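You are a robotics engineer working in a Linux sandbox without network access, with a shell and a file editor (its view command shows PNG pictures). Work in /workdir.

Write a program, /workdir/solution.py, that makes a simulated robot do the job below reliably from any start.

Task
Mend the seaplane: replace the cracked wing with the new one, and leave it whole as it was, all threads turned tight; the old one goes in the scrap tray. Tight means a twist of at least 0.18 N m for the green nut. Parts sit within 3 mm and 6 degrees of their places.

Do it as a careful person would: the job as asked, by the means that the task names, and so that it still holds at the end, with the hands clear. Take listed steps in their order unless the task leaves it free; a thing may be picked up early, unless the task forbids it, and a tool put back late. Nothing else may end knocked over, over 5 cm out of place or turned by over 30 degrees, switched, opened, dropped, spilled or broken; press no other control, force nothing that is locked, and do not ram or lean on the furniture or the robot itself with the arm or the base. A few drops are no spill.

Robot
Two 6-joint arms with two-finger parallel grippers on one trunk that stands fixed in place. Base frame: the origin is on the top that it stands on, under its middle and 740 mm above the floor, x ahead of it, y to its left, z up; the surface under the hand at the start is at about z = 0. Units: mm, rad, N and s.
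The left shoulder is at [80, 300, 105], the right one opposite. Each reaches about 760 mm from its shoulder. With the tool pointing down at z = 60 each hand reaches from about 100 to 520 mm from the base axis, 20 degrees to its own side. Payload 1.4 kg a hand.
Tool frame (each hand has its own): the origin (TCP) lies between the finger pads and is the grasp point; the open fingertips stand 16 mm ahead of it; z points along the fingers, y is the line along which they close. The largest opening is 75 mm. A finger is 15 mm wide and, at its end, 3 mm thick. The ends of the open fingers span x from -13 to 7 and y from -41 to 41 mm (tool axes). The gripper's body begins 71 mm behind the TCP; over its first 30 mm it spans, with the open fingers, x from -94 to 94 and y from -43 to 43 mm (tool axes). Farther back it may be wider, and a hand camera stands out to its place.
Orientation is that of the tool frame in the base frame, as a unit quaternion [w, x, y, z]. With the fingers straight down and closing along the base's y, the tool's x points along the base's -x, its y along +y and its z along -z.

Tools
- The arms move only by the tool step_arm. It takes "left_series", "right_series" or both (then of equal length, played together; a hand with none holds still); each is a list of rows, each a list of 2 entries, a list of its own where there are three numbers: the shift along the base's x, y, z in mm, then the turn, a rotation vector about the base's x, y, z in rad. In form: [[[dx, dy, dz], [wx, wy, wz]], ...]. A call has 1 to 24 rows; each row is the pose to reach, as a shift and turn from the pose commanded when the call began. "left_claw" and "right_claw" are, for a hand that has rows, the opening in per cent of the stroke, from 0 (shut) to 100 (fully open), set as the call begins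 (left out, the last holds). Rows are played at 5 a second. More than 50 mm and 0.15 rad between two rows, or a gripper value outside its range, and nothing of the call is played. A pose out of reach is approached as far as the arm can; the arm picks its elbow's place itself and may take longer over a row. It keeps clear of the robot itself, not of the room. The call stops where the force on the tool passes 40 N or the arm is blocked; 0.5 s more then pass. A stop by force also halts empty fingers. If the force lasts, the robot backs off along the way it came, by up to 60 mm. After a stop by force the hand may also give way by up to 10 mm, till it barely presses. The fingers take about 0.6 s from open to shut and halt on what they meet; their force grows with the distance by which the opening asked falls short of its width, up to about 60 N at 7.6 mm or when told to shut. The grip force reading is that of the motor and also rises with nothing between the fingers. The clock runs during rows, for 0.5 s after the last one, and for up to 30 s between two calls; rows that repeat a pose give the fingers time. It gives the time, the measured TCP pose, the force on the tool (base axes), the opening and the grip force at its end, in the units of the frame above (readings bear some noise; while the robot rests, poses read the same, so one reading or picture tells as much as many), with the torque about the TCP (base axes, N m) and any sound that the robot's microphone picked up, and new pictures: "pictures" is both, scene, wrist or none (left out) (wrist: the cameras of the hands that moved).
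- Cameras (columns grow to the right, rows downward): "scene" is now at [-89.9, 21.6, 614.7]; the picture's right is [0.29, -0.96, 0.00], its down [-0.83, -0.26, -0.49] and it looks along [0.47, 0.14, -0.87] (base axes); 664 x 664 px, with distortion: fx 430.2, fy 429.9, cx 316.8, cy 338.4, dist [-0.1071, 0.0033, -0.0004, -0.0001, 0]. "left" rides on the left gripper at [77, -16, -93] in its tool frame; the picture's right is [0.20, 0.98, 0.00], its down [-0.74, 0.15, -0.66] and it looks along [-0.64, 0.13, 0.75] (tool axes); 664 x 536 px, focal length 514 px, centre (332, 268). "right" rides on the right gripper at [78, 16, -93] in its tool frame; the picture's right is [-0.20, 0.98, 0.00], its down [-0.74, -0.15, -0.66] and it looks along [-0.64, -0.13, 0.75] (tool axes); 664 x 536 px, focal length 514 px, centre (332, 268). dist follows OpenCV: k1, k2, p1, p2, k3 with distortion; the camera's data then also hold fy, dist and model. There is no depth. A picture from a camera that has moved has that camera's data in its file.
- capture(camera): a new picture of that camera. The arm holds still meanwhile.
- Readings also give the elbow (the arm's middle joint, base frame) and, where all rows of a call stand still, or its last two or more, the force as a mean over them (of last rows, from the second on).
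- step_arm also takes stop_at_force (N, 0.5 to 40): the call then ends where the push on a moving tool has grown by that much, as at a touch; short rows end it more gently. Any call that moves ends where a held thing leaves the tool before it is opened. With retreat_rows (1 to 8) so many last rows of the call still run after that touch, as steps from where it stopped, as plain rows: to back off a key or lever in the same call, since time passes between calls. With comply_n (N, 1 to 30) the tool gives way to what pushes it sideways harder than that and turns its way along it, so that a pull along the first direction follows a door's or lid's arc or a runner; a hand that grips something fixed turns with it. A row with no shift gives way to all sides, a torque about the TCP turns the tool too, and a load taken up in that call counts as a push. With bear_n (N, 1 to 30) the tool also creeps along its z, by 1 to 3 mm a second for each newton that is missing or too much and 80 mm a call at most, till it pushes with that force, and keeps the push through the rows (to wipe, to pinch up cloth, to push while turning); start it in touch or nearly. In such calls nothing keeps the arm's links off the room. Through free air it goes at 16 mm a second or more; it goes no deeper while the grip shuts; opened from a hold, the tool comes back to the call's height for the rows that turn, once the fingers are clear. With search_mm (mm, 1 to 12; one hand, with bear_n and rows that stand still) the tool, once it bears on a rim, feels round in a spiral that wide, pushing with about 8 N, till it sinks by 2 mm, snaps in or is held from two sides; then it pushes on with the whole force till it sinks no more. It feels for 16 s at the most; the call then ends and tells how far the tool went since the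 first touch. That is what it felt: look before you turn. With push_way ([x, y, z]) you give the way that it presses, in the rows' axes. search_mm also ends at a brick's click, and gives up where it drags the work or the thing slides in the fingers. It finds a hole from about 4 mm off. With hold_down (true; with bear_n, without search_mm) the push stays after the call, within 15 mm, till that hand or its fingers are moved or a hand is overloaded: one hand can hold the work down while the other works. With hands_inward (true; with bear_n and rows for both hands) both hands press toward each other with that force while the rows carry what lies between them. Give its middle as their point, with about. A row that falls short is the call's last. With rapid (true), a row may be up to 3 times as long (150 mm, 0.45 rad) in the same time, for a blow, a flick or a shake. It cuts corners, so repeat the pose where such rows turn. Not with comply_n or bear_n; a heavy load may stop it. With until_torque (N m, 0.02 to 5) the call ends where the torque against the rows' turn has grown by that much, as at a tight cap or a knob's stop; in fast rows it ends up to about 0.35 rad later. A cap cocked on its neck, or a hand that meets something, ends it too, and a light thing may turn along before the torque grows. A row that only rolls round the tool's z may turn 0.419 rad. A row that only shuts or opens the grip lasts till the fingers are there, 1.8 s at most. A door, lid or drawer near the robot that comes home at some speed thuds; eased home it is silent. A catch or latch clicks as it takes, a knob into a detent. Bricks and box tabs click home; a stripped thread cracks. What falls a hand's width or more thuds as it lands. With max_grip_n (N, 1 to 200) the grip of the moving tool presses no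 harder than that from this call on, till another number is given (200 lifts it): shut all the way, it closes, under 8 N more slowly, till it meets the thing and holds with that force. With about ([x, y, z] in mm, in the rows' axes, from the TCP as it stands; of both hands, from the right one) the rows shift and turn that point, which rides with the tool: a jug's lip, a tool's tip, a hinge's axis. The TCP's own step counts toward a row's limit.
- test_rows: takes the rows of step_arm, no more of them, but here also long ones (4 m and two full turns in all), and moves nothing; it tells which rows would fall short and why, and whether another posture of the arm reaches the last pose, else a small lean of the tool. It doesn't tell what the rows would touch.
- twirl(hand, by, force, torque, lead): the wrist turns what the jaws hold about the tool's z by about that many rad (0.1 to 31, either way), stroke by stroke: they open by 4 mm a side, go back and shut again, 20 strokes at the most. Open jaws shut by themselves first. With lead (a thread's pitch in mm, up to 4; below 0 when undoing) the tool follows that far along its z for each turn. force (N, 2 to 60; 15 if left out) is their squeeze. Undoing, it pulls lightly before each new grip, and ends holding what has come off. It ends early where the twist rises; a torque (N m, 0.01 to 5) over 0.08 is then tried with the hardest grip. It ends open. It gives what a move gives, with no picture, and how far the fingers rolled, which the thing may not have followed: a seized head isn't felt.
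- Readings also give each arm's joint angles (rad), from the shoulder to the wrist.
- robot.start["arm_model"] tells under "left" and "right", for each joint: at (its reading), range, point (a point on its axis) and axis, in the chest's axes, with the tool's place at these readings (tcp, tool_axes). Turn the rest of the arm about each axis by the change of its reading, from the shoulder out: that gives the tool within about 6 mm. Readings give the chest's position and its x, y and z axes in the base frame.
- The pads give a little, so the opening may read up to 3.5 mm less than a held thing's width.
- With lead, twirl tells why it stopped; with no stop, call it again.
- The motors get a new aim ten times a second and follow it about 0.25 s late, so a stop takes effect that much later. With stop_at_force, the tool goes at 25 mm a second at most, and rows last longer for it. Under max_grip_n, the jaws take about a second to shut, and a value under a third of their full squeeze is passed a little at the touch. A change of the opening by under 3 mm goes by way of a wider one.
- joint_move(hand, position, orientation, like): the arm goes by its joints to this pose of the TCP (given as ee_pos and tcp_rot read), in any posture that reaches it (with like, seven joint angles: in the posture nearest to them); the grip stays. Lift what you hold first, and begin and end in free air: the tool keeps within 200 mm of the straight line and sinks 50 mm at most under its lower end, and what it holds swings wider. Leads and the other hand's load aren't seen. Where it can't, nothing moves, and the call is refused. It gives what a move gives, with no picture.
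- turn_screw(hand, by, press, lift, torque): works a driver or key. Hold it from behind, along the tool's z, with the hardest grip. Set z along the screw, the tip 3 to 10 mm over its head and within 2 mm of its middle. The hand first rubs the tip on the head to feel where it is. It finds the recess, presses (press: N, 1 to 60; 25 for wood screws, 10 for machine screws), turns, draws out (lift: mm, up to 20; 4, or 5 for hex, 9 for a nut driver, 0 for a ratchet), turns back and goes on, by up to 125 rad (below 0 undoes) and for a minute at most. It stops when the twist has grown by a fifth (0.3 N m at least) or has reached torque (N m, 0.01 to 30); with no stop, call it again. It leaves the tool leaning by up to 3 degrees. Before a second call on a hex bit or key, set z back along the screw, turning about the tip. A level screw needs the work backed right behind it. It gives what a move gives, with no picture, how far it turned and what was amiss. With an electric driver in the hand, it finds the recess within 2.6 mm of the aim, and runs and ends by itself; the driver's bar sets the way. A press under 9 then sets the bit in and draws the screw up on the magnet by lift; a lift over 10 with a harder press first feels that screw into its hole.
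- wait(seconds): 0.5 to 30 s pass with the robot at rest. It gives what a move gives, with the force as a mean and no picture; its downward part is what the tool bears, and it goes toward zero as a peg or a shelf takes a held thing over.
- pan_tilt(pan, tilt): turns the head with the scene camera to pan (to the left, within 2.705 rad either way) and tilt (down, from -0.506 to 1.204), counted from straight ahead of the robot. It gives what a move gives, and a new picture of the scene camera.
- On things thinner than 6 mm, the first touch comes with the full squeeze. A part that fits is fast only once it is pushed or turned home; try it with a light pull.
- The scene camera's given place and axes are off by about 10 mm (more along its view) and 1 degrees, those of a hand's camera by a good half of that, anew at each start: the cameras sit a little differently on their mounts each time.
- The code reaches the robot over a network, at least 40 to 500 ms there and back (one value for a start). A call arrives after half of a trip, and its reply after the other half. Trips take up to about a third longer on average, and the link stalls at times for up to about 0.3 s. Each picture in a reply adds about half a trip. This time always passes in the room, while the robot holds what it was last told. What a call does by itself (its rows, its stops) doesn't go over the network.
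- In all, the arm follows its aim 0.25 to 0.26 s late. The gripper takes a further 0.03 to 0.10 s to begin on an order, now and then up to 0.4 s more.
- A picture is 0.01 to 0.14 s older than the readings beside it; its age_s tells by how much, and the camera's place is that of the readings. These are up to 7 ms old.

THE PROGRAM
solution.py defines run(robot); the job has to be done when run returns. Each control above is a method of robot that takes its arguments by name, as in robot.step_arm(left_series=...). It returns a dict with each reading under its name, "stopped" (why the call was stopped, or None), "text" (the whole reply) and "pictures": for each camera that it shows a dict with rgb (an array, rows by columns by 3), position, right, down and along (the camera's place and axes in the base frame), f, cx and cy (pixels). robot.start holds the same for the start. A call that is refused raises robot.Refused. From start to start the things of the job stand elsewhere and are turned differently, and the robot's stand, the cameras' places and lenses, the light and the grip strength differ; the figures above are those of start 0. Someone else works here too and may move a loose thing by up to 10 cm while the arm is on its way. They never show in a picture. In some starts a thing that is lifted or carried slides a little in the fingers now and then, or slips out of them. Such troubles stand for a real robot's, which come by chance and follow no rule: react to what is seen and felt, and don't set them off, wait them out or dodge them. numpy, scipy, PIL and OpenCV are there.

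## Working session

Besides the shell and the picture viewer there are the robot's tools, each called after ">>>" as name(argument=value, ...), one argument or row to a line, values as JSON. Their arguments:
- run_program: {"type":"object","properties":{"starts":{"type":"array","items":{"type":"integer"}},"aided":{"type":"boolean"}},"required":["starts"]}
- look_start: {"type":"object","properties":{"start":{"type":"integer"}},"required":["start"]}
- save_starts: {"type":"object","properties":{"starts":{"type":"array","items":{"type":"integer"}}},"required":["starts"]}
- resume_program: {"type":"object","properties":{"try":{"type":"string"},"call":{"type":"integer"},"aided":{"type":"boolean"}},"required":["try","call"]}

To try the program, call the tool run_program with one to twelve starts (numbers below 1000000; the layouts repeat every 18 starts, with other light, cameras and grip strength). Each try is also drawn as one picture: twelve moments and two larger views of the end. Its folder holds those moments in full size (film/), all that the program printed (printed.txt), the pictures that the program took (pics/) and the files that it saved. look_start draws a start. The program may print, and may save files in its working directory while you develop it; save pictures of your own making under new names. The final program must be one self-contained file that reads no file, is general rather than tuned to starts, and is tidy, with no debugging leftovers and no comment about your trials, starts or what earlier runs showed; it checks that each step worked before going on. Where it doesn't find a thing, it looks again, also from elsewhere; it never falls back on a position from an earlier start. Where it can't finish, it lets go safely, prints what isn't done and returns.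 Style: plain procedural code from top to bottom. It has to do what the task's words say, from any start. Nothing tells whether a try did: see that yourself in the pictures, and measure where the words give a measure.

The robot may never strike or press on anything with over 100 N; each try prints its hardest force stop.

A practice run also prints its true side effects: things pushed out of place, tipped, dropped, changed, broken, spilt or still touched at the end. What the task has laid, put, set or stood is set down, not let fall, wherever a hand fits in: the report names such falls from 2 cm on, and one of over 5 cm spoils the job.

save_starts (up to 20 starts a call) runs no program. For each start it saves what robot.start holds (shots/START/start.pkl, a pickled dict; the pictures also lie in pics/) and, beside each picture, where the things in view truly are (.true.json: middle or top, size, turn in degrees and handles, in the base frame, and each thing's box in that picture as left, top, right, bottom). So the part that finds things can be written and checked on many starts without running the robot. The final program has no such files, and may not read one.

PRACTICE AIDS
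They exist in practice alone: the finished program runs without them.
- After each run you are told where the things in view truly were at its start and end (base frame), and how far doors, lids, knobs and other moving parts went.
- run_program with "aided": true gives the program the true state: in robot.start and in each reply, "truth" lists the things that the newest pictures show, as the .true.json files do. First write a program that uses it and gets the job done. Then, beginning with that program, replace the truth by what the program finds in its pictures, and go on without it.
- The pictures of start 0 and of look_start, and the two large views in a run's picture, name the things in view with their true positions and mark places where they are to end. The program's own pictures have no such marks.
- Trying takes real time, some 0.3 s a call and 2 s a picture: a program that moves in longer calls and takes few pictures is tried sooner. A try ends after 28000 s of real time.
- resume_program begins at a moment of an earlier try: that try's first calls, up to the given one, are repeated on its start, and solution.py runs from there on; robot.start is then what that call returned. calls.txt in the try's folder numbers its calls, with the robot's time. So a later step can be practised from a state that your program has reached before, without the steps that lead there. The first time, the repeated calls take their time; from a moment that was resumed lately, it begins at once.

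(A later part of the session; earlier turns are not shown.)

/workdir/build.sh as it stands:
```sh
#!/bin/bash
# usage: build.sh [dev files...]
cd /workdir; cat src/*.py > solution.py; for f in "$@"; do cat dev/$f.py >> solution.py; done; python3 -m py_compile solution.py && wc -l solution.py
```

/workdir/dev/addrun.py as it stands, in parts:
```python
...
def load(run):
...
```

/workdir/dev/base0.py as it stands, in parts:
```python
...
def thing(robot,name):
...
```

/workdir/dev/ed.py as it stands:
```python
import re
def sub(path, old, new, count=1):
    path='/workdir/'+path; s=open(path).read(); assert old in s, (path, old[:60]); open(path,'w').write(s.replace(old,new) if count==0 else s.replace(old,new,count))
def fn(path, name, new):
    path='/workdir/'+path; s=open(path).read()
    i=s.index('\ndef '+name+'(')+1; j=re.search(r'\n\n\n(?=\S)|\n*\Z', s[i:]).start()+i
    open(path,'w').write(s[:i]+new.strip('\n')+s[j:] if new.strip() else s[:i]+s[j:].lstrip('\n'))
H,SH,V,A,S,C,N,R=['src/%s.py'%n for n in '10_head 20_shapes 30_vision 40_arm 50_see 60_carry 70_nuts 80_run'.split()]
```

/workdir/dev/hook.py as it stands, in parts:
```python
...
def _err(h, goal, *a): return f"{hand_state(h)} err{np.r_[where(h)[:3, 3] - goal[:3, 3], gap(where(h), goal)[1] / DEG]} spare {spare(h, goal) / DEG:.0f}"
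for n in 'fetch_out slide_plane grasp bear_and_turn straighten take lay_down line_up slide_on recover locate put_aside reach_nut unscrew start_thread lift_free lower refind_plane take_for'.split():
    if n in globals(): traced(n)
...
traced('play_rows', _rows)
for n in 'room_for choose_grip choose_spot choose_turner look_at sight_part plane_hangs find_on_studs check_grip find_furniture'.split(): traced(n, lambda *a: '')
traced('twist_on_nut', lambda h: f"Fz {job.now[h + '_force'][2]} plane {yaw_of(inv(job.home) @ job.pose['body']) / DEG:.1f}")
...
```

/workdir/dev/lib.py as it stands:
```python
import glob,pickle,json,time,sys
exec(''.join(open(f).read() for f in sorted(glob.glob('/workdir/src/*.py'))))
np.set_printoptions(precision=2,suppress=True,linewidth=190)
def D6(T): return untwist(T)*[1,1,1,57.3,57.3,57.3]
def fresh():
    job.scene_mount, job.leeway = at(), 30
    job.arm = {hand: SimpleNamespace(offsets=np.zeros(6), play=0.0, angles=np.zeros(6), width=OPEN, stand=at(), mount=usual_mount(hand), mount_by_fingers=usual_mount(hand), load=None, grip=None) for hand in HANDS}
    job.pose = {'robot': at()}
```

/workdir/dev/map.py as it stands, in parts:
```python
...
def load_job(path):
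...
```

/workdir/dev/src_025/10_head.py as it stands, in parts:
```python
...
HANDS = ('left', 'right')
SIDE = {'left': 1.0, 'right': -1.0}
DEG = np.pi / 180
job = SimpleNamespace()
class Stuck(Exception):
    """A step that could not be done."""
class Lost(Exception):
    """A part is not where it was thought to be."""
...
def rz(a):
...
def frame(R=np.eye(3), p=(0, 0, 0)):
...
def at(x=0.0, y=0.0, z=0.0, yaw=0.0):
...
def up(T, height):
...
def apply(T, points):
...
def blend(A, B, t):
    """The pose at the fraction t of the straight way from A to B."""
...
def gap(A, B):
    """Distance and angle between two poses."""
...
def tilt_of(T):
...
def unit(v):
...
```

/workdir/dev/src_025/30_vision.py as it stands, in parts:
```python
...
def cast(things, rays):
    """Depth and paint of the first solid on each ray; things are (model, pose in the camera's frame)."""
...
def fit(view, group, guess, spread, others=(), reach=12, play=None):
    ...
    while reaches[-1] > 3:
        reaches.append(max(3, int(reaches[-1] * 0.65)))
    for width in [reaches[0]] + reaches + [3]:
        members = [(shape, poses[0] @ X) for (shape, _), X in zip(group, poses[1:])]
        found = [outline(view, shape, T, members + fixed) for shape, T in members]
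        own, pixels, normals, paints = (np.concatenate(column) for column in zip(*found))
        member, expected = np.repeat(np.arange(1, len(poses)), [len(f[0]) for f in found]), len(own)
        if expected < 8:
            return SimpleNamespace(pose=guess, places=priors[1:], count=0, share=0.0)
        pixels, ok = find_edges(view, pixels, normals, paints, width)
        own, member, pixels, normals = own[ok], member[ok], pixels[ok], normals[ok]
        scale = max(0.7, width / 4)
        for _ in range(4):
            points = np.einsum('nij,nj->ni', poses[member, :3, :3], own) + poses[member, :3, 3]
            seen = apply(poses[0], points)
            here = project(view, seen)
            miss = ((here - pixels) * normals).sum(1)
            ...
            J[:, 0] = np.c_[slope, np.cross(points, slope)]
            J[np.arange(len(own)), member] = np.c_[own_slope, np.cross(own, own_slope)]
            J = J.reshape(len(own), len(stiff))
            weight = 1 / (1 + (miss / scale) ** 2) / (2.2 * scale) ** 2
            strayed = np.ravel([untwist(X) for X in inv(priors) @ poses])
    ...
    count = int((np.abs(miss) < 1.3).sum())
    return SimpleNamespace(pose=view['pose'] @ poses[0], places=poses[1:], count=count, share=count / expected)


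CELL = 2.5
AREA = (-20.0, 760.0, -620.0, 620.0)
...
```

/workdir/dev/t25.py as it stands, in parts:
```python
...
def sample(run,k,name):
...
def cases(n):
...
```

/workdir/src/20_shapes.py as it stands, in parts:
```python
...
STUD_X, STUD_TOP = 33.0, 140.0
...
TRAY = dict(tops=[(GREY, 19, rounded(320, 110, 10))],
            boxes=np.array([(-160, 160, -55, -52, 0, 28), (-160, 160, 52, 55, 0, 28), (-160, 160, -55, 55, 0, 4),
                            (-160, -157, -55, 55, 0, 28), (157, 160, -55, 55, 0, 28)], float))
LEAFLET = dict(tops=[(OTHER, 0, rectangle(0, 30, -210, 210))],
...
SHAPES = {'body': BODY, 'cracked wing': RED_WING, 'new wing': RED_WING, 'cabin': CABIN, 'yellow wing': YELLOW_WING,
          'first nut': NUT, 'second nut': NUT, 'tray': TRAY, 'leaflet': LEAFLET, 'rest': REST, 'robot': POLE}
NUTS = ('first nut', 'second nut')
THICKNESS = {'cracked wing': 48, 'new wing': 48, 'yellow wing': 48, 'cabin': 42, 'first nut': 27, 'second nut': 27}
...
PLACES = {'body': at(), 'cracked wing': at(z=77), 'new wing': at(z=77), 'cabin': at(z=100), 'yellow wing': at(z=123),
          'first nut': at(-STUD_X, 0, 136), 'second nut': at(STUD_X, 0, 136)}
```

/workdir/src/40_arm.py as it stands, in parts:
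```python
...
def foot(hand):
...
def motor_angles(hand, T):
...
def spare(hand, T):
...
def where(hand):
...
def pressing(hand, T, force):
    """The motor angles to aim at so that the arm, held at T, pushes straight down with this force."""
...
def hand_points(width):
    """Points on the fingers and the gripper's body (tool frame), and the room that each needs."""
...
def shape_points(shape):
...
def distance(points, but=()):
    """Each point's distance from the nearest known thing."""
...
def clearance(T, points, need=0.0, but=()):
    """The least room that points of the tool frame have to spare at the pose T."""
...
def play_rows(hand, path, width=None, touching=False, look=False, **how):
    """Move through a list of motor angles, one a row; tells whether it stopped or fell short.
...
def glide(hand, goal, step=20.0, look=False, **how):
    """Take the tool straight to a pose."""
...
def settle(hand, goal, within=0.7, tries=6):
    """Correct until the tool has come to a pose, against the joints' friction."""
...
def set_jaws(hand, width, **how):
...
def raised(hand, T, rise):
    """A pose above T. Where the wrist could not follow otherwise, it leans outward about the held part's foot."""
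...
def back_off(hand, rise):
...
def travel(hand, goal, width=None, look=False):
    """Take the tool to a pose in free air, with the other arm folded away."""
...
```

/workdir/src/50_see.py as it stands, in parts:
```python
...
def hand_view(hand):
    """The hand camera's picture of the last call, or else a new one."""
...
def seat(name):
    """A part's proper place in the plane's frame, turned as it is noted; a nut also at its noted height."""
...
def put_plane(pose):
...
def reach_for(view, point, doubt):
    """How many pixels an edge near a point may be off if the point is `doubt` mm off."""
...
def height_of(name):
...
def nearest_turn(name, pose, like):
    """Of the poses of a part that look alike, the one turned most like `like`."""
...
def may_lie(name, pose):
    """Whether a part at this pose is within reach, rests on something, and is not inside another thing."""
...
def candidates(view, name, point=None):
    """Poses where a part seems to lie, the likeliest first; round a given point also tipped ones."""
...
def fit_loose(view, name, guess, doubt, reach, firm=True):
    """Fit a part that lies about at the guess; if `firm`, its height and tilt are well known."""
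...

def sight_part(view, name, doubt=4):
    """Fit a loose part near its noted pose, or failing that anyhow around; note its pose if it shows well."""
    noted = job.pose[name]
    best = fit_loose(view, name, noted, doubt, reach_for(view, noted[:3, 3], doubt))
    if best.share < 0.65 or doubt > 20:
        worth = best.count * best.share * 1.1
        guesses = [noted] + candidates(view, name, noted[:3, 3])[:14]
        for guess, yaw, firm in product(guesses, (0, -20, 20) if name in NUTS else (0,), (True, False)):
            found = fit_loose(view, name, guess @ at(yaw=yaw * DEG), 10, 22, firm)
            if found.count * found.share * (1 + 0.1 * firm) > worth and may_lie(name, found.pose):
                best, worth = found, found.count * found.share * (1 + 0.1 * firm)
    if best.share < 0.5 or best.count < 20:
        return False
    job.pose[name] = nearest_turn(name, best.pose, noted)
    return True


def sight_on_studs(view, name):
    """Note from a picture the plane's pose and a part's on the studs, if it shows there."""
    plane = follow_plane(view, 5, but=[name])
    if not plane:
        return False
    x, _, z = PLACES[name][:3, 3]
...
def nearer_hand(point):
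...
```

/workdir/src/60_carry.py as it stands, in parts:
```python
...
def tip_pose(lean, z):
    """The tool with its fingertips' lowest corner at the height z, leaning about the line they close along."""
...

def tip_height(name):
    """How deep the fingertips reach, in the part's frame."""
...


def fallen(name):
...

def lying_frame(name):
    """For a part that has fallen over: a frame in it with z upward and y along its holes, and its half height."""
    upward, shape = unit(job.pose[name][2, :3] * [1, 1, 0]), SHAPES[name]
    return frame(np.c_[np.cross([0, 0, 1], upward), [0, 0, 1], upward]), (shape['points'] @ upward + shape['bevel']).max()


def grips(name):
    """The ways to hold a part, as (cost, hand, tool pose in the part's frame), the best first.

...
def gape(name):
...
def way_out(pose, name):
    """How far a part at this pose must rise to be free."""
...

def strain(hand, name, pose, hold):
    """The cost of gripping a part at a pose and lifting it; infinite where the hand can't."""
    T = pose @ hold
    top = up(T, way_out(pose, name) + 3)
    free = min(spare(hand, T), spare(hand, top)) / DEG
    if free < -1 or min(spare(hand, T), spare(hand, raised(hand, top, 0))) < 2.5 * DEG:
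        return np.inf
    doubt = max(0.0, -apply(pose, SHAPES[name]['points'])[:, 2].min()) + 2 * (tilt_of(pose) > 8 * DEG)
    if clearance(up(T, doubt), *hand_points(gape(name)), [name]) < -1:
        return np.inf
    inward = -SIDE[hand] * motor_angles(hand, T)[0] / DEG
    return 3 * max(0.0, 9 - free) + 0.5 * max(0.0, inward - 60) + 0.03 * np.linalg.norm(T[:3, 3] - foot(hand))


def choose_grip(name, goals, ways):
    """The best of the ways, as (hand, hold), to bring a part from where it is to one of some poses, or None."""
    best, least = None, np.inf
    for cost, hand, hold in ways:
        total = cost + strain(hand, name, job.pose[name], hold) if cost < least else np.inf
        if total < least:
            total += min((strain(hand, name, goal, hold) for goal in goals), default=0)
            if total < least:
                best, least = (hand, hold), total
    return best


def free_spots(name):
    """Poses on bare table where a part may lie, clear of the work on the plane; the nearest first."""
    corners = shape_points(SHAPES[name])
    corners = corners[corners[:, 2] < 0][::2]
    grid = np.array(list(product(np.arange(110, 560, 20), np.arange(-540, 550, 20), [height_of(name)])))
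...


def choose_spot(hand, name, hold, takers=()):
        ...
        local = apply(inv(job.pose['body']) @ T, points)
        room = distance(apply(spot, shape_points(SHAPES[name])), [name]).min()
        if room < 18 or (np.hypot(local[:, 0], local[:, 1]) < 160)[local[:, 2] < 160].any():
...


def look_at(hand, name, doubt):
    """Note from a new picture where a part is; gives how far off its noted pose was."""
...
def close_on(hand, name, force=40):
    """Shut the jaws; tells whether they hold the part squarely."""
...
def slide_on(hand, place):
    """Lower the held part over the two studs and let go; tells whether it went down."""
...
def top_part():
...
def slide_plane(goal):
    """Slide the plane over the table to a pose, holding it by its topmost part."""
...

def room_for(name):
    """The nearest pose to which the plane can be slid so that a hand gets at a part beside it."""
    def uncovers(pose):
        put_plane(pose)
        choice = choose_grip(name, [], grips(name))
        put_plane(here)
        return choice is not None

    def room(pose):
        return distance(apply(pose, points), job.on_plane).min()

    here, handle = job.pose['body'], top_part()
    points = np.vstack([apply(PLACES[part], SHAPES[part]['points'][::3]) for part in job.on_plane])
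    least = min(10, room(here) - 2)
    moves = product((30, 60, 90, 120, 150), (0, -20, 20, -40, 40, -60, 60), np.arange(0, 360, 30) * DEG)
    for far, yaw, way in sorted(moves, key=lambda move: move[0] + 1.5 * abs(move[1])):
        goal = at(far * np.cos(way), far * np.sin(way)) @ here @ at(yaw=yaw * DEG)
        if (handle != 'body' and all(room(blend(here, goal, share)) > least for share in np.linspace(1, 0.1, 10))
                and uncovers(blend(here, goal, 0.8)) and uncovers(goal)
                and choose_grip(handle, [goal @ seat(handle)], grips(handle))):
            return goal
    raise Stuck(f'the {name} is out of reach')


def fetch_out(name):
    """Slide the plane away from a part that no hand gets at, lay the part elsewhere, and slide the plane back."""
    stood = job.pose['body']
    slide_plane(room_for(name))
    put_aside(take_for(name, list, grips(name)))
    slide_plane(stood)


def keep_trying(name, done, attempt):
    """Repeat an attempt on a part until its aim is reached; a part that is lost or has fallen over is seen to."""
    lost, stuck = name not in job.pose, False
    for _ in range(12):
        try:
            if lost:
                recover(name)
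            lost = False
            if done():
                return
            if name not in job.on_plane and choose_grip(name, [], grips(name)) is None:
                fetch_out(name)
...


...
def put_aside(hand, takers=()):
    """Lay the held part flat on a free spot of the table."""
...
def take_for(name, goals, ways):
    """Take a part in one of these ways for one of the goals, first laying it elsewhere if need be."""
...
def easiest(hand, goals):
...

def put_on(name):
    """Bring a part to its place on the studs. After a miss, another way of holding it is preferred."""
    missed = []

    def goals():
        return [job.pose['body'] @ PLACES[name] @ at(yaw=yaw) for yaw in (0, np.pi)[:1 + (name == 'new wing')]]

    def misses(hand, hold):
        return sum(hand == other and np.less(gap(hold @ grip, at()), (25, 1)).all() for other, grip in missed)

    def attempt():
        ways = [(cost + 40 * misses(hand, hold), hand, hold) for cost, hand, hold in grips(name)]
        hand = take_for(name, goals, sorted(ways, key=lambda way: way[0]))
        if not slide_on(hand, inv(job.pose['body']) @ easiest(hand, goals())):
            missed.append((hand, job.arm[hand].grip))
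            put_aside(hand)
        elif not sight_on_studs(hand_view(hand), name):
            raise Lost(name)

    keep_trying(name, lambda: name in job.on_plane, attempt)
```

```bash
cd /workdir && cp -r src dev/src_027 && cat > /tmp/e1.py <<'EOF'
exec(open('/workdir/dev/ed.py').read())
sub(V, "return SimpleNamespace(pose=guess, places=priors[1:], count=0, share=0.0)", "return SimpleNamespace(pose=guess, places=priors[1:], count=0, share=0.0, hidden=True)")
sub(V, "count=count, share=count / expected)", "count=count, share=count / expected, hidden=False)")
fn(S, 'sight_part', '''
def sight_part(view, name, doubt=4):
    """Fit a loose part near its noted pose, or failing that anyhow around; note its pose if it shows well.

    A part that was seen before and is now behind other things keeps its pose.
    """
    noted, enough = job.pose[name], 8
    best = fit_loose(view, name, noted, doubt, reach_for(view, noted[:3, 3], doubt))
    if best.hidden and doubt < 20:
        return True
    if best.share < 0.65 or doubt > 20:
        worth, enough = best.count * best.share * 1.1, 20
        guesses = [noted] + candidates(view, name, noted[:3, 3])[:14]
        for guess, yaw, firm in product(guesses, (0, -20, 20) if name in NUTS else (0,), (True, False)):
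            found = fit_loose(view, name, guess @ at(yaw=yaw * DEG), 10, 22, firm)
            if found.count * found.share * (1 + 0.1 * firm) > worth and may_lie(name, found.pose):
                best, worth = found, found.count * found.share * (1 + 0.1 * firm)
    if best.share < 0.5 or best.count < enough:
        return False
    job.pose[name] = nearest_turn(name, best.pose, noted)
    return True
''')
fn(C, 'lying_frame', '''
def lying_frame(name):
    """For a part that has fallen over: a frame in it with z upward and y along its holes, and its half height."""
    shape, upward = SHAPES[name], job.pose[name][2, :3] * ['wing' not in name, 1, 0]
    upward = unit(upward if name in NUTS else upward * (np.abs(upward) == np.abs(upward).max()))
    half = (shape['points'] @ upward + shape['bevel']).max()
    return frame(np.c_[np.cross([0, 0, 1], upward), [0, 0, 1], upward]), half
''')
sub(C, '''def tip_height(name):''', '''def over(T, height):
    """The tool drawn back upward from T, square to the line along which its fingers close."""
    return at(*height * unit([0, 0, 1] - T[2, 1] * T[:3, 1])) @ T


def tip_height(name):''')
fn(C, 'strain', '''
def strain(hand, name, pose, hold):
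    """The cost of gripping a part at a pose and lifting it; infinite where the hand can't."""
    T = pose @ hold
    top = up(T, way_out(pose, name) + 3)
    free = min(spare(hand, T), spare(hand, top)) / DEG
    if free < -1 or min(spare(hand, T), spare(hand, raised(hand, top, 0))) < 2.5 * DEG:
        return np.inf
    doubt = max(0.0, -apply(pose, SHAPES[name]['points'])[:, 2].min()) + 2 * (tilt_of(pose) > 8 * DEG)
    points, need = hand_points(gape(name))
    if clearance(up(T, doubt), points, need, [name]) < -1:
        return np.inf
    room = min(clearance(over(up(T, doubt), height), points, need, [name]) for height in (6, 20, 35, 50))
    if room < -1:
        return np.inf
    inward = -SIDE[hand] * motor_angles(hand, T)[0] / DEG
    return (3 * max(0.0, 9 - free) + 3 * max(0.0, 6 - room) + 0.5 * max(0.0, inward - 60)
            + 0.03 * np.linalg.norm(T[:3, 3] - foot(hand)))


def room_round(name, pose):
    """The distance of a part at this pose from the nearest other thing."""
    return distance(apply(pose, shape_points(SHAPES[name])), [name]).min()


def can_be_taken(name):
    """Whether a hand gets at a loose part, and nothing stands over it."""
    rooms = [room_round(name, up(job.pose[name], height)) for height in range(0, 50, 7)]
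    return min(rooms) > min(rooms[0], 0) - 3 and choose_grip(name, [], grips(name)) is not None
''')
sub(C, "room = distance(apply(spot, shape_points(SHAPES[name])), [name]).min()", "room = room_round(name, spot)")
fn(C, 'grasp', '''
def shun(ways, hand, hold):
    """The ways to hold a part, with those like this one set back."""
    return sorted(((cost + 40 * (other == hand and np.less(gap(way, hold), (25, 1)).all()), other, way)
                   for cost, other, way in ways), key=lambda way: way[0])


def grasp(name, goals, ways):
    """Grip a part so that it can be brought to one of the goals. Gives the hand, or None if no grip will do."""
    near = max(15, height_of(name) - tip_height(name) + 5)
    for _ in range(5):
        choice = choose_grip(name, goals(), ways)
        if choice is None:
            return None
        hand, hold = choice
        high = STUD_TOP + 12 - job.pose[name][2, 3] - tip_height(name) if name in job.on_plane else 50
        travel(hand, raised(hand, over(job.pose[name] @ hold, near), high - near), gape(name), look=True)
        if look_at(hand, name, 7) > 12:
            continue
        glide(hand, over(job.pose[name] @ hold, near), 10.0, look=True)
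        if look_at(hand, name, 3) < 4:
            T = job.pose[name] @ hold
            glide(hand, T, 4.0)
            settle(hand, T, 1.0, 3)
            if gap(where(hand), T)[0] < 3 and close_on(hand, name):
                return hand
            set_jaws(hand, gape(name))
            glide(hand, over(T, near), 6.0)
            ways = shun(ways, hand, hold)
        back_off(hand, high - near)
    raise Stuck(f'the {name} could not be gripped')
''')
fn(C, 'room_for', '''
def room_for(name):
    """The nearest pose to which the plane can be slid so that a hand gets at a part beside it, or None."""
    def uncovers(pose):
        put_plane(pose)
        free = can_be_taken(name)
        put_plane(here)
        return free

    def room(pose):
        return distance(apply(pose, points), job.on_plane).min()

    here, handle = job.pose['body'], top_part()
    points = np.vstack([apply(PLACES[part], SHAPES[part]['points'][::3]) for part in job.on_plane])
    least = min(10, room(here) - 2)
    if handle == 'body' or not uncovers(at(1000) @ here):
        return None
    moves = product((30, 60, 90, 120, 150), (0, -20, 20, -40, 40, -60, 60), np.arange(0, 360, 30) * DEG)
    for far, yaw, way in sorted(moves, key=lambda move: move[0] + 1.5 * abs(move[1])):
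        goal = at(far * np.cos(way), far * np.sin(way)) @ here @ at(yaw=yaw * DEG)
        if (all(room(blend(here, goal, share)) > least for share in np.linspace(1, 0.1, 10))
                and uncovers(blend(here, goal, 0.8)) and uncovers(goal)
                and choose_grip(handle, [goal @ seat(handle)], grips(handle))):
            return goal
    return None


def slides(name):
    """Shifts over the table that bring a part to where it can be taken, the short ones into the open first."""
    here = job.pose[name]
    least = min(10, room_round(name, here) - 3)
    for far in (40, 70, 100, 140):
        shifts = [at(far * np.cos(way), far * np.sin(way)) for way in np.arange(0, 360, 20) * DEG]
        for shift in sorted(shifts, key=lambda shift: -room_round(name, shift @ here)):
            poses = [blend(here, shift @ here, share) for share in np.linspace(0.1, 1, 10)]
            if from_rim(poses[-1][:3, 3]) > 25 and all(room_round(name, pose) > least for pose in poses):
                job.pose[name] = poses[6]
                free, job.pose[name] = can_be_taken(name), here
                if free:
                    yield shift


def drag_out(name):
    """Set the shut fingertips on a part and draw it into the open."""
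    pose, touches = job.pose[name], []
    for x, lean, yaw in product((0,) if name in NUTS else (0, -25, 25), (0, 12, 24, 36), range(0, 360, 30)):
        eye = apply(pose, [x, 0, 0]) + [0, 0, 200]
        depth = cast([(SHAPES[name], at(*-eye) @ pose)], np.array([[0, 0, -1.0]]))[0][0]
        touches.append(at(*eye[:2], eye[2] - depth, yaw * DEG) @ tip_pose(lean * DEG, 0))
    for shift in slides(name):
        for T, hand in product(touches, sorted(HANDS, key=lambda hand: hand != nearer_hand(pose[:3, 3]))):
            way = [blend(T, shift @ T, share) for share in np.linspace(0, 1, 16)]
            if all(spare(hand, X) > 4 * DEG and clearance(X, *hand_points(0), [name]) > 3
                   for X in way[::3] + [up(T, 25), up(way[-1], 25)]):
                set_jaws(hand, 0)
                travel(hand, up(T, 25))
                glide(hand, T, 5.0)
                play_rows(hand, [pressing(hand, X, 6) for X in [T, T] + way], touching=True)
                job.pose[name] = shift @ pose
                return back_off(hand, 30)
    raise Stuck(f'the {name} is out of reach')
''')
fn(C, 'fetch_out', '''
def fetch_out(name):
    """Free a part that no hand gets at: slide the plane away from it for a while, or else drag the part."""
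    stood, aside = job.pose['body'], room_for(name)
    if aside is None:
        drag_out(name)
        raise Lost(name)
    slide_plane(aside)
    put_aside(take_for(name, list, grips(name)))
    slide_plane(stood)
''')
sub(C, "if name not in job.on_plane and choose_grip(name, [], grips(name)) is None:", "if name not in job.on_plane and not can_be_taken(name):")
fn(C, 'free_spots', '''
def from_rim(points):
    """How far points lie inside the bare part of the table."""
    cells = np.clip((points[..., :2] - [AREA[0], AREA[2]]) / CELL, 0, np.array(job.room.shape[::-1]) - 1).astype(int)
    return job.room[cells[..., 1], cells[..., 0]]


def free_spots(name):
    """Poses on bare table where a part may lie, clear of the work on the plane; the nearest first."""
    corners = shape_points(SHAPES[name])
    corners = corners[corners[:, 2] < 0][::2]
    grid = np.array(list(product(np.arange(110, 560, 20), np.arange(-540, 550, 20), [height_of(name)])))
    spots = []
    for yaw in np.arange(0, 360, 30) * DEG:
        points = grid[:, None] + corners @ rz(yaw).T
        free = from_rim(points).min(1) > 18
        for plane, (along, radius) in product((job.pose['body'], job.home), ((0, 135), (110, 90))):
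            free &= np.linalg.norm(points[..., :2] - apply(plane, [0, along, 0])[:2], axis=2).min(1) > radius
        spots += [at(*place, yaw) for place in grid[free]]
    return sorted(spots, key=lambda spot: np.linalg.norm(spot[:2, 3] - job.pose['body'][:2, 3]))
''')
fn(C, 'put_on', '''
def put_on(name):
    """Bring a part to its place on the studs. After a miss, another way of holding it is preferred."""
    missed = []

    def goals():
        return [job.pose['body'] @ PLACES[name] @ at(yaw=yaw) for yaw in (0, np.pi)[:1 + (name == 'new wing')]]

    def attempt():
        ways = grips(name)
        for hand, hold in missed:
            ways = shun(ways, hand, hold)
        hand = take_for(name, goals, ways)
        if not slide_on(hand, inv(job.pose['body']) @ easiest(hand, goals())):
            missed.append((hand, inv(job.arm[hand].grip)))
            put_aside(hand)
        elif not sight_on_studs(hand_view(hand), name):
            raise Lost(name)

    keep_trying(name, lambda: name in job.on_plane, attempt)
''')
sub(SH, '''boxes=np.array([(-160, 160, -55, -52, 0, 28), (-160, 160, 52, 55, 0, 28), (-160, 160, -55, 55, 0, 4),
                            (-160, -157, -55, 55, 0, 28), (157, 160, -55, 55, 0, 28)], float))''',
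'''boxes=np.array([(-165, 165, -60, -52, 0, 28), (-165, 165, 52, 60, 0, 28), (-160, 160, -55, 55, 0, 4),
                            (-165, -157, -60, 60, 0, 28), (157, 165, -60, 60, 0, 28)], float))''')
EOF
python3 /tmp/e1.py && sed -i "s/for n in 'fetch_out slide_plane/for n in 'drag_out fetch_out slide_plane/" dev/hook.py && ./build.sh hook drop && cat dev/t25.py dev/map.py; ls runs | tail -30
```

```text
2279 solution.py
exec(open('/workdir/dev/map.py').read())
rng=np.random.default_rng(1)
runs=['025_start%d'%s for s in (58,59,61,62,69,70,71,72,73,74,75)]
def sample(run,k,name):
    load_job(f'{run}/job{k}.pkl')
    for a in job.arm.values(): a.load=None
    spot=job.pose[name]; body=job.pose['body']; pts=shape_points(SHAPES[name])
    for _ in range(100):
        lie=resting_poses(name)[0 if 'wing' in name else rng.choice([0,0,1])]
        t=rng.uniform(0,0.8); p=body[:2,3]+t*(spot[:2,3]-body[:2,3])+rng.normal(0,25,2)
        yaw=rng.uniform(0,6.28) if name in NUTS else yaw_of(body)+t*wrap(yaw_of(spot)-yaw_of(body),np.pi)+rng.normal(0,0.3)
        way=unit(rng.normal(size=2))
        for s in range(0,90,4):
            T=at(*(p+s*way),0,yaw)@lie
            if distance(apply(T,pts),[name]).min()>0.5: job.pose[name]=T; return True
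    return False
def cases(n):
    for name,k in (('first nut',10),('second nut',11),('cabin',8),('cabin',5),('yellow wing',9),('new wing',7)):
        yield name,k,[(run,) for run in runs for _ in range(n)]
if __name__=='__main__':
    for name,k,cs in cases(int(sys.argv[1])):
        bad=[];t0=time.time()
        for run, in cs:
            if sample(run,k,name) and choose_grip(name,[],grips(name)) is None:
                L=inv(job.pose['body'])@job.pose[name]; bad.append(f"({L[0,3]:.0f},{L[1,3]:.0f}{'F' if fallen(name) else ''})")
        print(name,k,len(bad),'/',len(cs),' '.join(bad[:16]),round(time.time()-t0))
exec(open('/workdir/dev/lib.py').read())
def load_job(path):
    d,_=pickle.load(open('/workdir/runs/'+path,'rb')); vars(job).update(d)
def draw_map(extra=()):
    im=cv2.cvtColor(np.clip(job.room*4+60*(job.room>0),0,200).astype(np.uint8),cv2.COLOR_GRAY2BGR)
    def box(shape,T,col):
        for x0,x1,y0,y1,_,_ in shape['boxes']:
            p=apply(T,[[x0,y0,0],[x1,y0,0],[x1,y1,0],[x0,y1,0]])[:,:2]
            cv2.polylines(im,[((p-[AREA[0],AREA[2]])/CELL).astype(np.int32)],True,col,1)
    for n,T in job.pose.items(): box(SHAPES[n],T,(0,255,0) if n in NUTS else (0,255,255) if n=='yellow wing' else (255,128,0) if n=='cabin' else (0,0,255))
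    for n,T in extra: box(SHAPES[n],T,(255,0,255))
    return np.ascontiguousarray(im.transpose(1,0,2)[::-1,::-1])
023_start9
024_start4
025_start58
025_start59
025_start61
025_start62
025_start66
025_start69
025_start70
025_start71
025_start72
025_start73
025_start74
025_start75
026_start76
026_start77
026_start78
026_start79
026_start80
026_start81
026_start82
026_start84
027_start83
027_start85
027_start86
027_start87
027_start88
027_start89
027_start90
027_start91
```

```bash
cd /workdir && cat dev/lib.py | head -30; cat > dev/t27.py <<'EOF'
exec(open('/workdir/dev/t25.py').read().split("if __name__")[0])
class Go(Exception): pass
def set_jaws(*a,**k): pass
def travel(hand,T,*a,**k): raise Go(hand, T)
def plan(name):
    t0=time.time()
    if can_be_taken(name): return 'ok'
    if room_for(name) is not None: return 'slide %.0fs'%(time.time()-t0)
    try: drag_out(name)
    except Go as g: return 'drag %.0fs'%(time.time()-t0)
    except Stuck: return 'NONE %.0fs'%(time.time()-t0)
for run,name in (('027_start83',None),('027_start86',None),('027_start88',None),('027_start89',None)):
    load_job(run+'/jobX.pkl')
    for a in job.arm.values(): a.load=None
    print(run,{n:plan(n) for n in job.pose if n in THICKNESS and n not in job.on_plane})
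from collections import Counter
for name,k,cs in cases(int(sys.argv[1])):
    res=[];t0=time.time()
    for run, in cs:
        if sample(run,k,name):
            r=plan(name); L=inv(job.pose['body'])@job.pose[name]
            res.append(r if r=='ok' else f"{r}({L[0,3]:.0f},{L[1,3]:.0f}{'F' if fallen(name) else ''})")
    print(name,k,res.count('ok'),'/',len(res),[r for r in res if r!='ok'],round(time.time()-t0),flush=True)
EOF
timeout 560 python3 dev/t27.py 2
```

```text
import glob,pickle,json,time,sys
exec(''.join(open(f).read() for f in sorted(glob.glob('/workdir/src/*.py'))))
np.set_printoptions(precision=2,suppress=True,linewidth=190)
def D6(T): return untwist(T)*[1,1,1,57.3,57.3,57.3]
def fresh():
    job.scene_mount, job.leeway = at(), 30
    job.arm = {hand: SimpleNamespace(offsets=np.zeros(6), play=0.0, angles=np.zeros(6), width=OPEN, stand=at(), mount=usual_mount(hand), mount_by_fingers=usual_mount(hand), load=None, grip=None) for hand in HANDS}
    job.pose = {'robot': at()}
027_start83 {'first nut': 'ok', 'second nut': 'ok', 'cracked wing': 'ok', 'yellow wing': 'ok'}
027_start86 {'cracked wing': 'ok', 'first nut': 'ok', 'second nut': 'ok', 'yellow wing': 'drag 2s'}
027_start88 {'cracked wing': 'ok', 'yellow wing': 'ok', 'first nut': 'ok', 'second nut': 'ok', 'cabin': 'drag 1s'}
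027_start89 {'cracked wing': 'ok', 'second nut': 'slide 1s'}
first nut 10 9 / 22 ['slide 2s(36,116)', 'slide 1s(-29,-91)', 'slide 1s(-35,134)', 'slide 1s(11,137)', 'slide 1s(92,90)', 'slide 0s(57,-88F)', 'slide 1s(-26,-92)', 'slide 2s(-138,-37)', 'slide 2s(-86,29F)', 'slide 5s(-125,26)', 'slide 1s(-88,25F)', 'slide 3s(11,131F)', 'slide 1s(18,-91)'] 20
second nut 11 5 / 22 ['slide 2s(15,174)', 'slide 2s(86,49)', 'slide 1s(84,-1F)', 'slide 1s(56,147)', 'slide 1s(-43,-91)', 'slide 1s(34,-92)', 'slide 4s(90,44)', 'slide 1s(97,79F)', 'slide 3s(89,44)', 'slide 5s(-90,-11)', 'slide 1s(-141,-23F)', 'slide 1s(-124,96F)', 'slide 7s(89,49)', 'slide 1s(-39,116)', 'slide 1s(-88,83)', 'slide 1s(103,37F)', 'slide 5s(89,39)'] 39
cabin 8 12 / 22 ['slide 0s(150,46)', 'drag 0s(116,180)', 'drag 0s(-106,212F)', 'slide 0s(83,111)', 'slide 2s(112,74)', 'slide 1s(74,116)', 'drag 0s(-3,190)', 'drag 0s(355,14F)', 'slide 1s(140,-40)', 'slide 1s(120,14)'] 7
cabin 5 14 / 22 ['slide 15s(171,32)', 'slide 0s(124,52F)', 'slide 1s(121,18)', 'drag 0s(-34,196)', 'drag 0s(323,61)', 'slide 1s(128,27F)', 'slide 1s(129,45)', 'slide 1s(-120,49)'] 20
yellow wing 9 12 / 22 ['slide 1s(39,148)', 'slide 1s(17,128)', 'slide 1s(156,-8)', 'drag 0s(353,-3)', 'slide 1s(-29,156)', 'slide 1s(-67,-98)', 'slide 1s(-65,121)', 'NONE 3s(25,126)', 'slide 2s(123,69)', 'slide 1s(-117,81)'] 17
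new wing 7 17 / 22 ['NONE 0s(-100,123)', 'drag 0s(-18,-101)', 'drag 0s(4,-110)', 'NONE 0s(-42,129)', 'drag 1s(-62,123)'] 5
```

```bash
cd /workdir && cat > dev/t28.py <<'EOF'
import glob,pickle,sys,time
import numpy as np
def mod(d):
    g={}; exec(''.join(open(f).read() for f in sorted(glob.glob(d+'/*.py'))),g); return g
old,new=mod('/workdir/dev/src_027'),mod('/workdir/src')
for run in sorted(glob.glob('/workdir/runs/025_*')):
    out=[]
    for k,name in ((3,'yellow wing'),(4,'cabin'),(5,'cracked wing'),(7,'new wing'),(8,'cabin'),(9,'yellow wing'),(10,'first nut'),(11,'second nut'),(12,'yellow wing')):
        res=[]
        for g in (old,new):
            try: d,_=pickle.load(open(f'{run}/job{k}.pkl','rb'))
            except FileNotFoundError: break
            job=g['job']; vars(job).update(d); at=g['at']
            goals=[job.pose['tray']@at(0,0,9,y) for y in (0,np.pi)] if k==5 else [job.pose['body']@g['PLACES'][name]@at(yaw=y) for y in (0,np.pi)[:1+(name=='new wing')]] if k in (7,8,9) else []
            c=g['choose_grip'](name,goals,g['grips'](name)); res.append(c)
            if g is new and name not in job.on_plane and not g['can_be_taken'](name): out.append(f'{k} NOT')
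        if len(res)==2 and (res[0] is None)!=(res[1] is None): out.append(f'{k} none {res[0] is None} {res[1] is None}')
        elif len(res)==2 and res[0] is not None and (res[0][0]!=res[1][0] or np.abs(res[0][1]-res[1][1]).max()>1e-6): out.append(f"{k} diff {np.round(g['gap'](res[0][1],res[1][1]),2)}")
    print(run[-7:],out)
EOF
timeout 560 python3 dev/t28.py
```

```text
start58 ['8 diff [12.  0.]']
start59 ['11 diff [1.74 0.1 ]']
start61 ['10 diff [3.29 2.12]']
start62 []
start66 []
start69 []
start70 []
start71 []
start72 []
start73 []
start74 []
start75 ['10 diff [0.   3.14]']
```

>>> run_program(
  starts=[83,86,88,89,92,93,94,95,96,97],
  aided=true,
)

```text
start 83: the program ran to its end; ended at 1143 s after 431 calls; force stops 0; side effects: none; picture: runs/028_start83/film.png
truly, at the start (base frame, mm): seaplane body middle [197.0, 64.0, 70.0], turned -93.0 degrees; new wing middle [376.0, 278.0, 19.0], turned -7.0 degrees; cabin block middle [164.0, 66.0, 100.0], turned -93.0 degrees; yellow wing middle [164.0, 66.0, 123.0], turned -93.0 degrees; green nut middle [166.0, 99.0, 136.0], turned -93.0 degrees; green nut middle [162.0, 33.0, 136.0], turned -93.0 degrees; cracked wing middle [164.0, 66.0, 77.0], turned -93.0 degrees; scrap top [355.0, -170.0, 4.0], turned -90.0 degrees; wing rest middle [376.0, 278.0, 7.0], turned -97.0 degrees; scrap tray middle [355.0, -170.0, 14.0], turned -90.0 degrees; seaplane leaflet middle [637.0, 100.0, 133.0], turned -92.0 degrees
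truly, at the end (base frame, mm): seaplane body middle [166.0, 32.0, 70.0], turned -98.0 degrees; new wing middle [376.0, 278.0, 19.0], turned -7.0 degrees; cabin block middle [156.0, -128.0, 18.0], turned 50.0 degrees; yellow wing middle [312.0, 393.0, 5.0], turned -1.0 degrees; green nut middle [381.0, 189.0, 8.0], turned -61.0 degrees; green nut middle [371.0, -26.0, 8.0], turned -90.0 degrees; cracked wing middle [470.0, 68.0, 5.0], turned 89.0 degrees; scrap top [357.0, -172.0, 4.0], turned -89.0 degrees; wing rest middle [376.0, 278.0, 7.0], turned -97.0 degrees; scrap tray middle [357.0, -172.0, 14.0], turned -89.0 degrees
EXC <run_path>.Stuck: the left hand has no free way

start 86: the program ran to its end; ended at 1044 s after 495 calls; force stops 0; side effects: none; picture: runs/028_start86/film.png
truly, at the start (base frame, mm): seaplane body middle [295.0, 88.0, 70.0], turned -55.0 degrees; new wing middle [300.0, 299.0, 19.0], turned -9.0 degrees; cabin block middle [267.0, 69.0, 100.0], turned -55.0 degrees; yellow wing middle [267.0, 69.0, 123.0], turned -55.0 degrees; green nut middle [248.0, 96.0, 136.0], turned -55.0 degrees; green nut middle [286.0, 42.0, 136.0], turned -55.0 degrees; cracked wing middle [267.0, 69.0, 77.0], turned -55.0 degrees; scrap top [355.0, -170.0, 4.0], turned -90.0 degrees; wing rest middle [300.0, 299.0, 7.0], turned -99.0 degrees; scrap tray middle [355.0, -170.0, 14.0], turned -90.0 degrees; seaplane leaflet middle [651.0, 123.0, 133.0], turned -89.0 degrees
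truly, at the end (base frame, mm): seaplane body middle [271.0, 106.0, 70.0], turned -46.0 degrees; new wing middle [247.0, 83.0, 77.0], turned -46.0 degrees; cabin block middle [248.0, 83.0, 100.0], turned -46.0 degrees; yellow wing middle [248.0, 83.0, 123.0], turned -46.0 degrees; green nut middle [403.0, 6.0, 8.0], turned -86.0 degrees; green nut middle [284.0, 381.0, 8.0], turned 61.0 degrees; cracked wing middle [355.0, -168.0, 9.0], turned -180.0 degrees; scrap top [355.0, -167.0, 4.0], turned -90.0 degrees; wing rest middle [300.0, 299.0, 7.0], turned -99.0 degrees; scrap tray middle [355.0, -167.0, 14.0], turned -90.0 degrees
EXC <run_path>.Stuck: the first nut is out of reach

start 88: the program ran to its end; ended at 1328 s after 544 calls; force stops 0; side effects: none; picture: runs/028_start88/film.png
truly, at the start (base frame, mm): seaplane body middle [339.0, 93.0, 70.0], turned -129.0 degrees; new wing middle [285.0, 331.0, 19.0], turned -20.0 degrees; cabin block middle [313.0, 114.0, 100.0], turned -129.0 degrees; yellow wing middle [313.0, 114.0, 123.0], turned -129.0 degrees; green nut middle [333.0, 140.0, 136.0], turned -129.0 degrees; green nut middle [292.0, 88.0, 136.0], turned -129.0 degrees; cracked wing middle [313.0, 114.0, 77.0], turned -129.0 degrees; scrap top [305.0, -120.0, 4.0], turned -90.0 degrees; wing rest middle [285.0, 331.0, 7.0], turned -110.0 degrees; scrap tray middle [305.0, -120.0, 14.0], turned -90.0 degrees; seaplane leaflet middle [602.0, 63.0, 133.0], turned -89.0 degrees
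truly, at the end (base frame, mm): seaplane body middle [341.0, 98.0, 70.0], turned -122.0 degrees; new wing middle [313.0, 115.0, 84.0], turned 58.0 degrees; cabin block middle [211.0, -32.0, 18.0], turned 178.0 degrees; yellow wing middle [492.0, 425.0, 5.0], turned -59.0 degrees; green nut middle [333.0, 405.0, 8.0], turned -89.0 degrees; green nut middle [432.0, 365.0, 8.0], turned -59.0 degrees; cracked wing middle [306.0, -111.0, 9.0], turned 179.0 degrees; scrap top [304.0, -111.0, 4.0], turned -92.0 degrees; wing rest middle [285.0, 331.0, 7.0], turned -110.0 degrees; scrap tray middle [304.0, -111.0, 14.0], turned -92.0 degrees
EXC <run_path>.Stuck: the cabin could not be gripped

start 89: the program ran to its end; ended at 1765 s after 654 calls; force stops 0; side effects: none; picture: runs/028_start89/film.png
truly, at the start (base frame, mm): seaplane body middle [242.0, 20.0, 70.0], turned -126.0 degrees; new wing middle [325.0, 260.0, 19.0], turned 18.0 degrees; cabin block middle [215.0, 39.0, 100.0], turned -126.0 degrees; yellow wing middle [215.0, 39.0, 123.0], turned -126.0 degrees; green nut middle [235.0, 66.0, 136.0], turned -126.0 degrees; green nut middle [196.0, 13.0, 136.0], turned -126.0 degrees; cracked wing middle [215.0, 39.0, 77.0], turned -126.0 degrees; scrap top [355.0, -220.0, 4.0], turned -90.0 degrees; wing rest middle [325.0, 260.0, 7.0], turned -72.0 degrees; scrap tray middle [355.0, -220.0, 14.0], turned -90.0 degrees; seaplane leaflet middle [646.0, -28.0, 133.0], turned -92.0 degrees
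truly, at the end (base frame, mm): seaplane body middle [252.0, 92.0, 70.0], turned -114.0 degrees; new wing middle [222.0, 105.0, 77.0], turned -114.0 degrees; cabin block middle [222.0, 105.0, 100.0], turned -114.0 degrees; yellow wing middle [278.0, 96.0, 77.0], turned -115.0 degrees; green nut middle [256.0, 320.0, 8.0], turned -59.0 degrees; green nut middle [398.0, 183.0, 8.0], turned -59.0 degrees; cracked wing middle [354.0, -225.0, 9.0], turned -180.0 degrees; scrap top [355.0, -226.0, 4.0], turned -90.0 degrees; wing rest middle [325.0, 259.0, 7.0], turned -72.0 degrees; scrap tray middle [355.0, -226.0, 14.0], turned -90.0 degrees
EXC <run_path>.Stuck: the work on the yellow wing did not succeed

start 92: the program ran to its end; ended at 1532 s after 765 calls; force stops 0; side effects: none; picture: runs/028_start92/film.png
truly, at the start (base frame, mm): seaplane body middle [282.0, -35.0, 70.0], turned -117.0 degrees; new wing middle [251.0, 180.0, 19.0], turned 9.0 degrees; cabin block middle [253.0, -20.0, 100.0], turned -117.0 degrees; yellow wing middle [253.0, -20.0, 123.0], turned -117.0 degrees; green nut middle [268.0, 10.0, 136.0], turned -117.0 degrees; green nut middle [238.0, -49.0, 136.0], turned -117.0 degrees; cracked wing middle [253.0, -20.0, 77.0], turned -117.0 degrees; scrap top [355.0, -270.0, 4.0], turned -90.0 degrees; scrap tray middle [355.0, -270.0, 14.0], turned -90.0 degrees; wing rest middle [251.0, 180.0, 7.0], turned -81.0 degrees; seaplane leaflet middle [639.0, -60.0, 133.0], turned -89.0 degrees
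truly, at the end (base frame, mm): seaplane body middle [276.0, -40.0, 70.0], turned -124.0 degrees; new wing middle [249.0, -22.0, 77.0], turned -124.0 degrees; cabin block middle [249.0, -22.0, 100.0], turned -124.0 degrees; yellow wing middle [248.0, -22.0, 123.0], turned -123.0 degrees; green nut middle [267.0, 5.0, 136.0], turned -102.0 degrees; green nut middle [230.0, -49.0, 136.0], turned 6.0 degrees; cracked wing middle [369.0, -269.0, 9.0], turned 180.0 degrees; scrap top [355.0, -270.0, 4.0], turned -90.0 degrees; scrap tray middle [355.0, -270.0, 14.0], turned -90.0 degrees; wing rest middle [251.0, 180.0, 7.0], turned -81.0 degrees

start 93: the program ran to its end; ended at 1744 s after 807 calls; force stops 0; side effects: none; picture: runs/028_start93/film.png
truly, at the start (base frame, mm): seaplane body middle [321.0, 38.0, 70.0], turned -79.0 degrees; new wing middle [380.0, 294.0, 19.0], turned 0.0 degrees; cabin block middle [289.0, 31.0, 100.0], turned -79.0 degrees; yellow wing middle [289.0, 31.0, 123.0], turned -79.0 degrees; green nut middle [282.0, 64.0, 136.0], turned -79.0 degrees; green nut middle [295.0, -1.0, 136.0], turned -79.0 degrees; cracked wing middle [289.0, 31.0, 77.0], turned -79.0 degrees; scrap top [355.0, -170.0, 4.0], turned -90.0 degrees; wing rest middle [380.0, 294.0, 7.0], turned -90.0 degrees; scrap tray middle [355.0, -170.0, 14.0], turned -90.0 degrees; seaplane leaflet middle [654.0, -31.0, 133.0], turned -88.0 degrees
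truly, at the end (base frame, mm): seaplane body middle [342.0, 39.0, 70.0], turned -75.0 degrees; new wing middle [309.0, 30.0, 77.0], turned -75.0 degrees; cabin block middle [309.0, 31.0, 100.0], turned -75.0 degrees; yellow wing middle [310.0, 30.0, 123.0], turned -75.0 degrees; green nut middle [301.0, 62.0, 137.0], turned 62.0 degrees; green nut middle [449.0, 199.0, 8.0], turned -145.0 degrees; cracked wing middle [361.0, -171.0, 9.0], turned -180.0 degrees; scrap top [356.0, -172.0, 4.0], turned -89.0 degrees; wing rest middle [380.0, 294.0, 7.0], turned -90.0 degrees; scrap tray middle [356.0, -172.0, 14.0], turned -89.0 degrees
EXC <run_path>.Stuck: the left arm is blocked

start 94: the program ran to its end; ended at 857 s after 374 calls; force stops 0; side effects: none; picture: runs/028_start94/film.png
truly, at the start (base frame, mm): seaplane body middle [233.0, -64.0, 70.0], turned -126.0 degrees; new wing middle [189.0, 152.0, 19.0], turned 7.0 degrees; cabin block middle [206.0, -45.0, 100.0], turned -126.0 degrees; yellow wing middle [206.0, -45.0, 123.0], turned -126.0 degrees; green nut middle [226.0, -18.0, 136.0], turned -126.0 degrees; green nut middle [187.0, -71.0, 136.0], turned -126.0 degrees; cracked wing middle [206.0, -45.0, 77.0], turned -126.0 degrees; scrap top [305.0, -320.0, 4.0], turned -90.0 degrees; scrap tray middle [305.0, -320.0, 14.0], turned -90.0 degrees; wing rest middle [189.0, 152.0, 7.0], turned -83.0 degrees; seaplane leaflet middle [606.0, -68.0, 133.0], turned -89.0 degrees
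truly, at the end (base frame, mm): seaplane body middle [238.0, -63.0, 70.0], turned -107.0 degrees; new wing middle [329.0, 7.0, 5.0], turned -17.0 degrees; cabin block middle [133.0, -477.0, 18.0], turned 89.0 degrees; yellow wing middle [311.0, -441.0, 5.0], turned 179.0 degrees; green nut middle [376.0, -207.0, 8.0], turned 149.0 degrees; green nut middle [435.0, -164.0, 8.0], turned 149.0 degrees; cracked wing middle [316.0, -318.0, 9.0], turned 177.0 degrees; scrap top [305.0, -320.0, 4.0], turned -90.0 degrees; scrap tray middle [305.0, -320.0, 14.0], turned -90.0 degrees; wing rest middle [189.0, 152.0, 7.0], turned -83.0 degrees
EXC <run_path>.Stuck: the right hand has no free way

start 95: the program ran to its end; ended at 1568 s after 780 calls; force stops 0; side effects: none; picture: runs/028_start95/film.png
truly, at the start (base frame, mm): seaplane body middle [333.0, -14.0, 70.0], turned -112.0 degrees; new wing middle [229.0, 175.0, 19.0], turned 2.0 degrees; cabin block middle [302.0, -1.0, 100.0], turned -112.0 degrees; yellow wing middle [302.0, -1.0, 123.0], turned -112.0 degrees; green nut middle [315.0, 29.0, 136.0], turned -112.0 degrees; green nut middle [290.0, -32.0, 136.0], turned -112.0 degrees; cracked wing middle [302.0, -1.0, 77.0], turned -112.0 degrees; scrap top [355.0, -270.0, 4.0], turned -90.0 degrees; scrap tray middle [355.0, -270.0, 14.0], turned -90.0 degrees; wing rest middle [229.0, 175.0, 7.0], turned -88.0 degrees; seaplane leaflet middle [625.0, 29.0, 133.0], turned -88.0 degrees
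truly, at the end (base frame, mm): seaplane body middle [332.0, -20.0, 70.0], turned -119.0 degrees; new wing middle [303.0, -4.0, 77.0], turned -120.0 degrees; cabin block middle [303.0, -4.0, 100.0], turned -120.0 degrees; yellow wing middle [302.0, -3.0, 123.0], turned -118.0 degrees; green nut middle [319.0, 25.0, 136.0], turned -136.0 degrees; green nut middle [287.0, -32.0, 136.0], turned -14.0 degrees; cracked wing middle [363.0, -269.0, 9.0], turned 178.0 degrees; scrap top [355.0, -270.0, 4.0], turned -90.0 degrees; scrap tray middle [355.0, -270.0, 14.0], turned -90.0 degrees; wing rest middle [238.0, 178.0, 7.0], turned -88.0 degrees

start 96: the program ran to its end; ended at 926 s after 428 calls; force stops 0; side effects: none; picture: runs/028_start96/film.png
truly, at the start (base frame, mm): seaplane body middle [251.0, 22.0, 70.0], turned -93.0 degrees; new wing middle [248.0, 197.0, 19.0], turned -21.0 degrees; cabin block middle [217.0, 24.0, 100.0], turned -93.0 degrees; yellow wing middle [217.0, 24.0, 123.0], turned -93.0 degrees; green nut middle [219.0, 57.0, 136.0], turned -93.0 degrees; green nut middle [215.0, -9.0, 136.0], turned -93.0 degrees; cracked wing middle [217.0, 24.0, 77.0], turned -93.0 degrees; scrap top [355.0, -270.0, 4.0], turned -90.0 degrees; scrap tray middle [355.0, -270.0, 14.0], turned -90.0 degrees; wing rest middle [248.0, 197.0, 7.0], turned -111.0 degrees; seaplane leaflet middle [642.0, -26.0, 133.0], turned -89.0 degrees
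truly, at the end (base frame, mm): seaplane body middle [267.0, 16.0, 70.0], turned -85.0 degrees; new wing middle [234.0, 13.0, 77.0], turned -86.0 degrees; cabin block middle [162.0, 94.0, 32.0], turned -57.0 degrees; yellow wing middle [412.0, 238.0, 5.0], turned -60.0 degrees; green nut middle [254.0, 299.0, 8.0], turned -60.0 degrees; green nut middle [388.0, -141.0, 8.0], turned -150.0 degrees; cracked wing middle [360.0, -267.0, 9.0], turned 179.0 degrees; scrap top [355.0, -270.0, 4.0], turned -90.0 degrees; scrap tray middle [355.0, -270.0, 14.0], turned -90.0 degrees; wing rest middle [248.0, 197.0, 7.0], turned -111.0 degrees
EXC <run_path>.Stuck: the cabin is out of reach

start 97: the program ran to its end; ended at 1561 s after 814 calls; force stops 0; side effects: none; picture: runs/028_start97/film.png
truly, at the start (base frame, mm): seaplane body middle [349.0, 31.0, 70.0], turned -63.0 degrees; new wing middle [294.0, 267.0, 19.0], turned -14.0 degrees; cabin block middle [319.0, 16.0, 100.0], turned -63.0 degrees; yellow wing middle [319.0, 16.0, 123.0], turned -63.0 degrees; green nut middle [304.0, 46.0, 136.0], turned -63.0 degrees; green nut middle [334.0, -13.0, 136.0], turned -63.0 degrees; cracked wing middle [319.0, 16.0, 77.0], turned -63.0 degrees; scrap top [355.0, -170.0, 4.0], turned -90.0 degrees; wing rest middle [294.0, 267.0, 7.0], turned -104.0 degrees; scrap tray middle [355.0, -170.0, 14.0], turned -90.0 degrees; seaplane leaflet middle [638.0, 88.0, 133.0], turned -89.0 degrees
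truly, at the end (base frame, mm): seaplane body middle [349.0, 22.0, 70.0], turned -75.0 degrees; new wing middle [318.0, 14.0, 77.0], turned -76.0 degrees; cabin block middle [317.0, 14.0, 100.0], turned -76.0 degrees; yellow wing middle [317.0, 14.0, 123.0], turned -74.0 degrees; green nut middle [309.0, 45.0, 136.0], turned -19.0 degrees; green nut middle [326.0, -18.0, 136.0], turned 12.0 degrees; cracked wing middle [362.0, -175.0, 9.0], turned 1.0 degrees; scrap top [355.0, -176.0, 4.0], turned -90.0 degrees; wing rest middle [294.0, 267.0, 7.0], turned -104.0 degrees; scrap tray middle [355.0, -176.0, 14.0], turned -90.0 degrees
```

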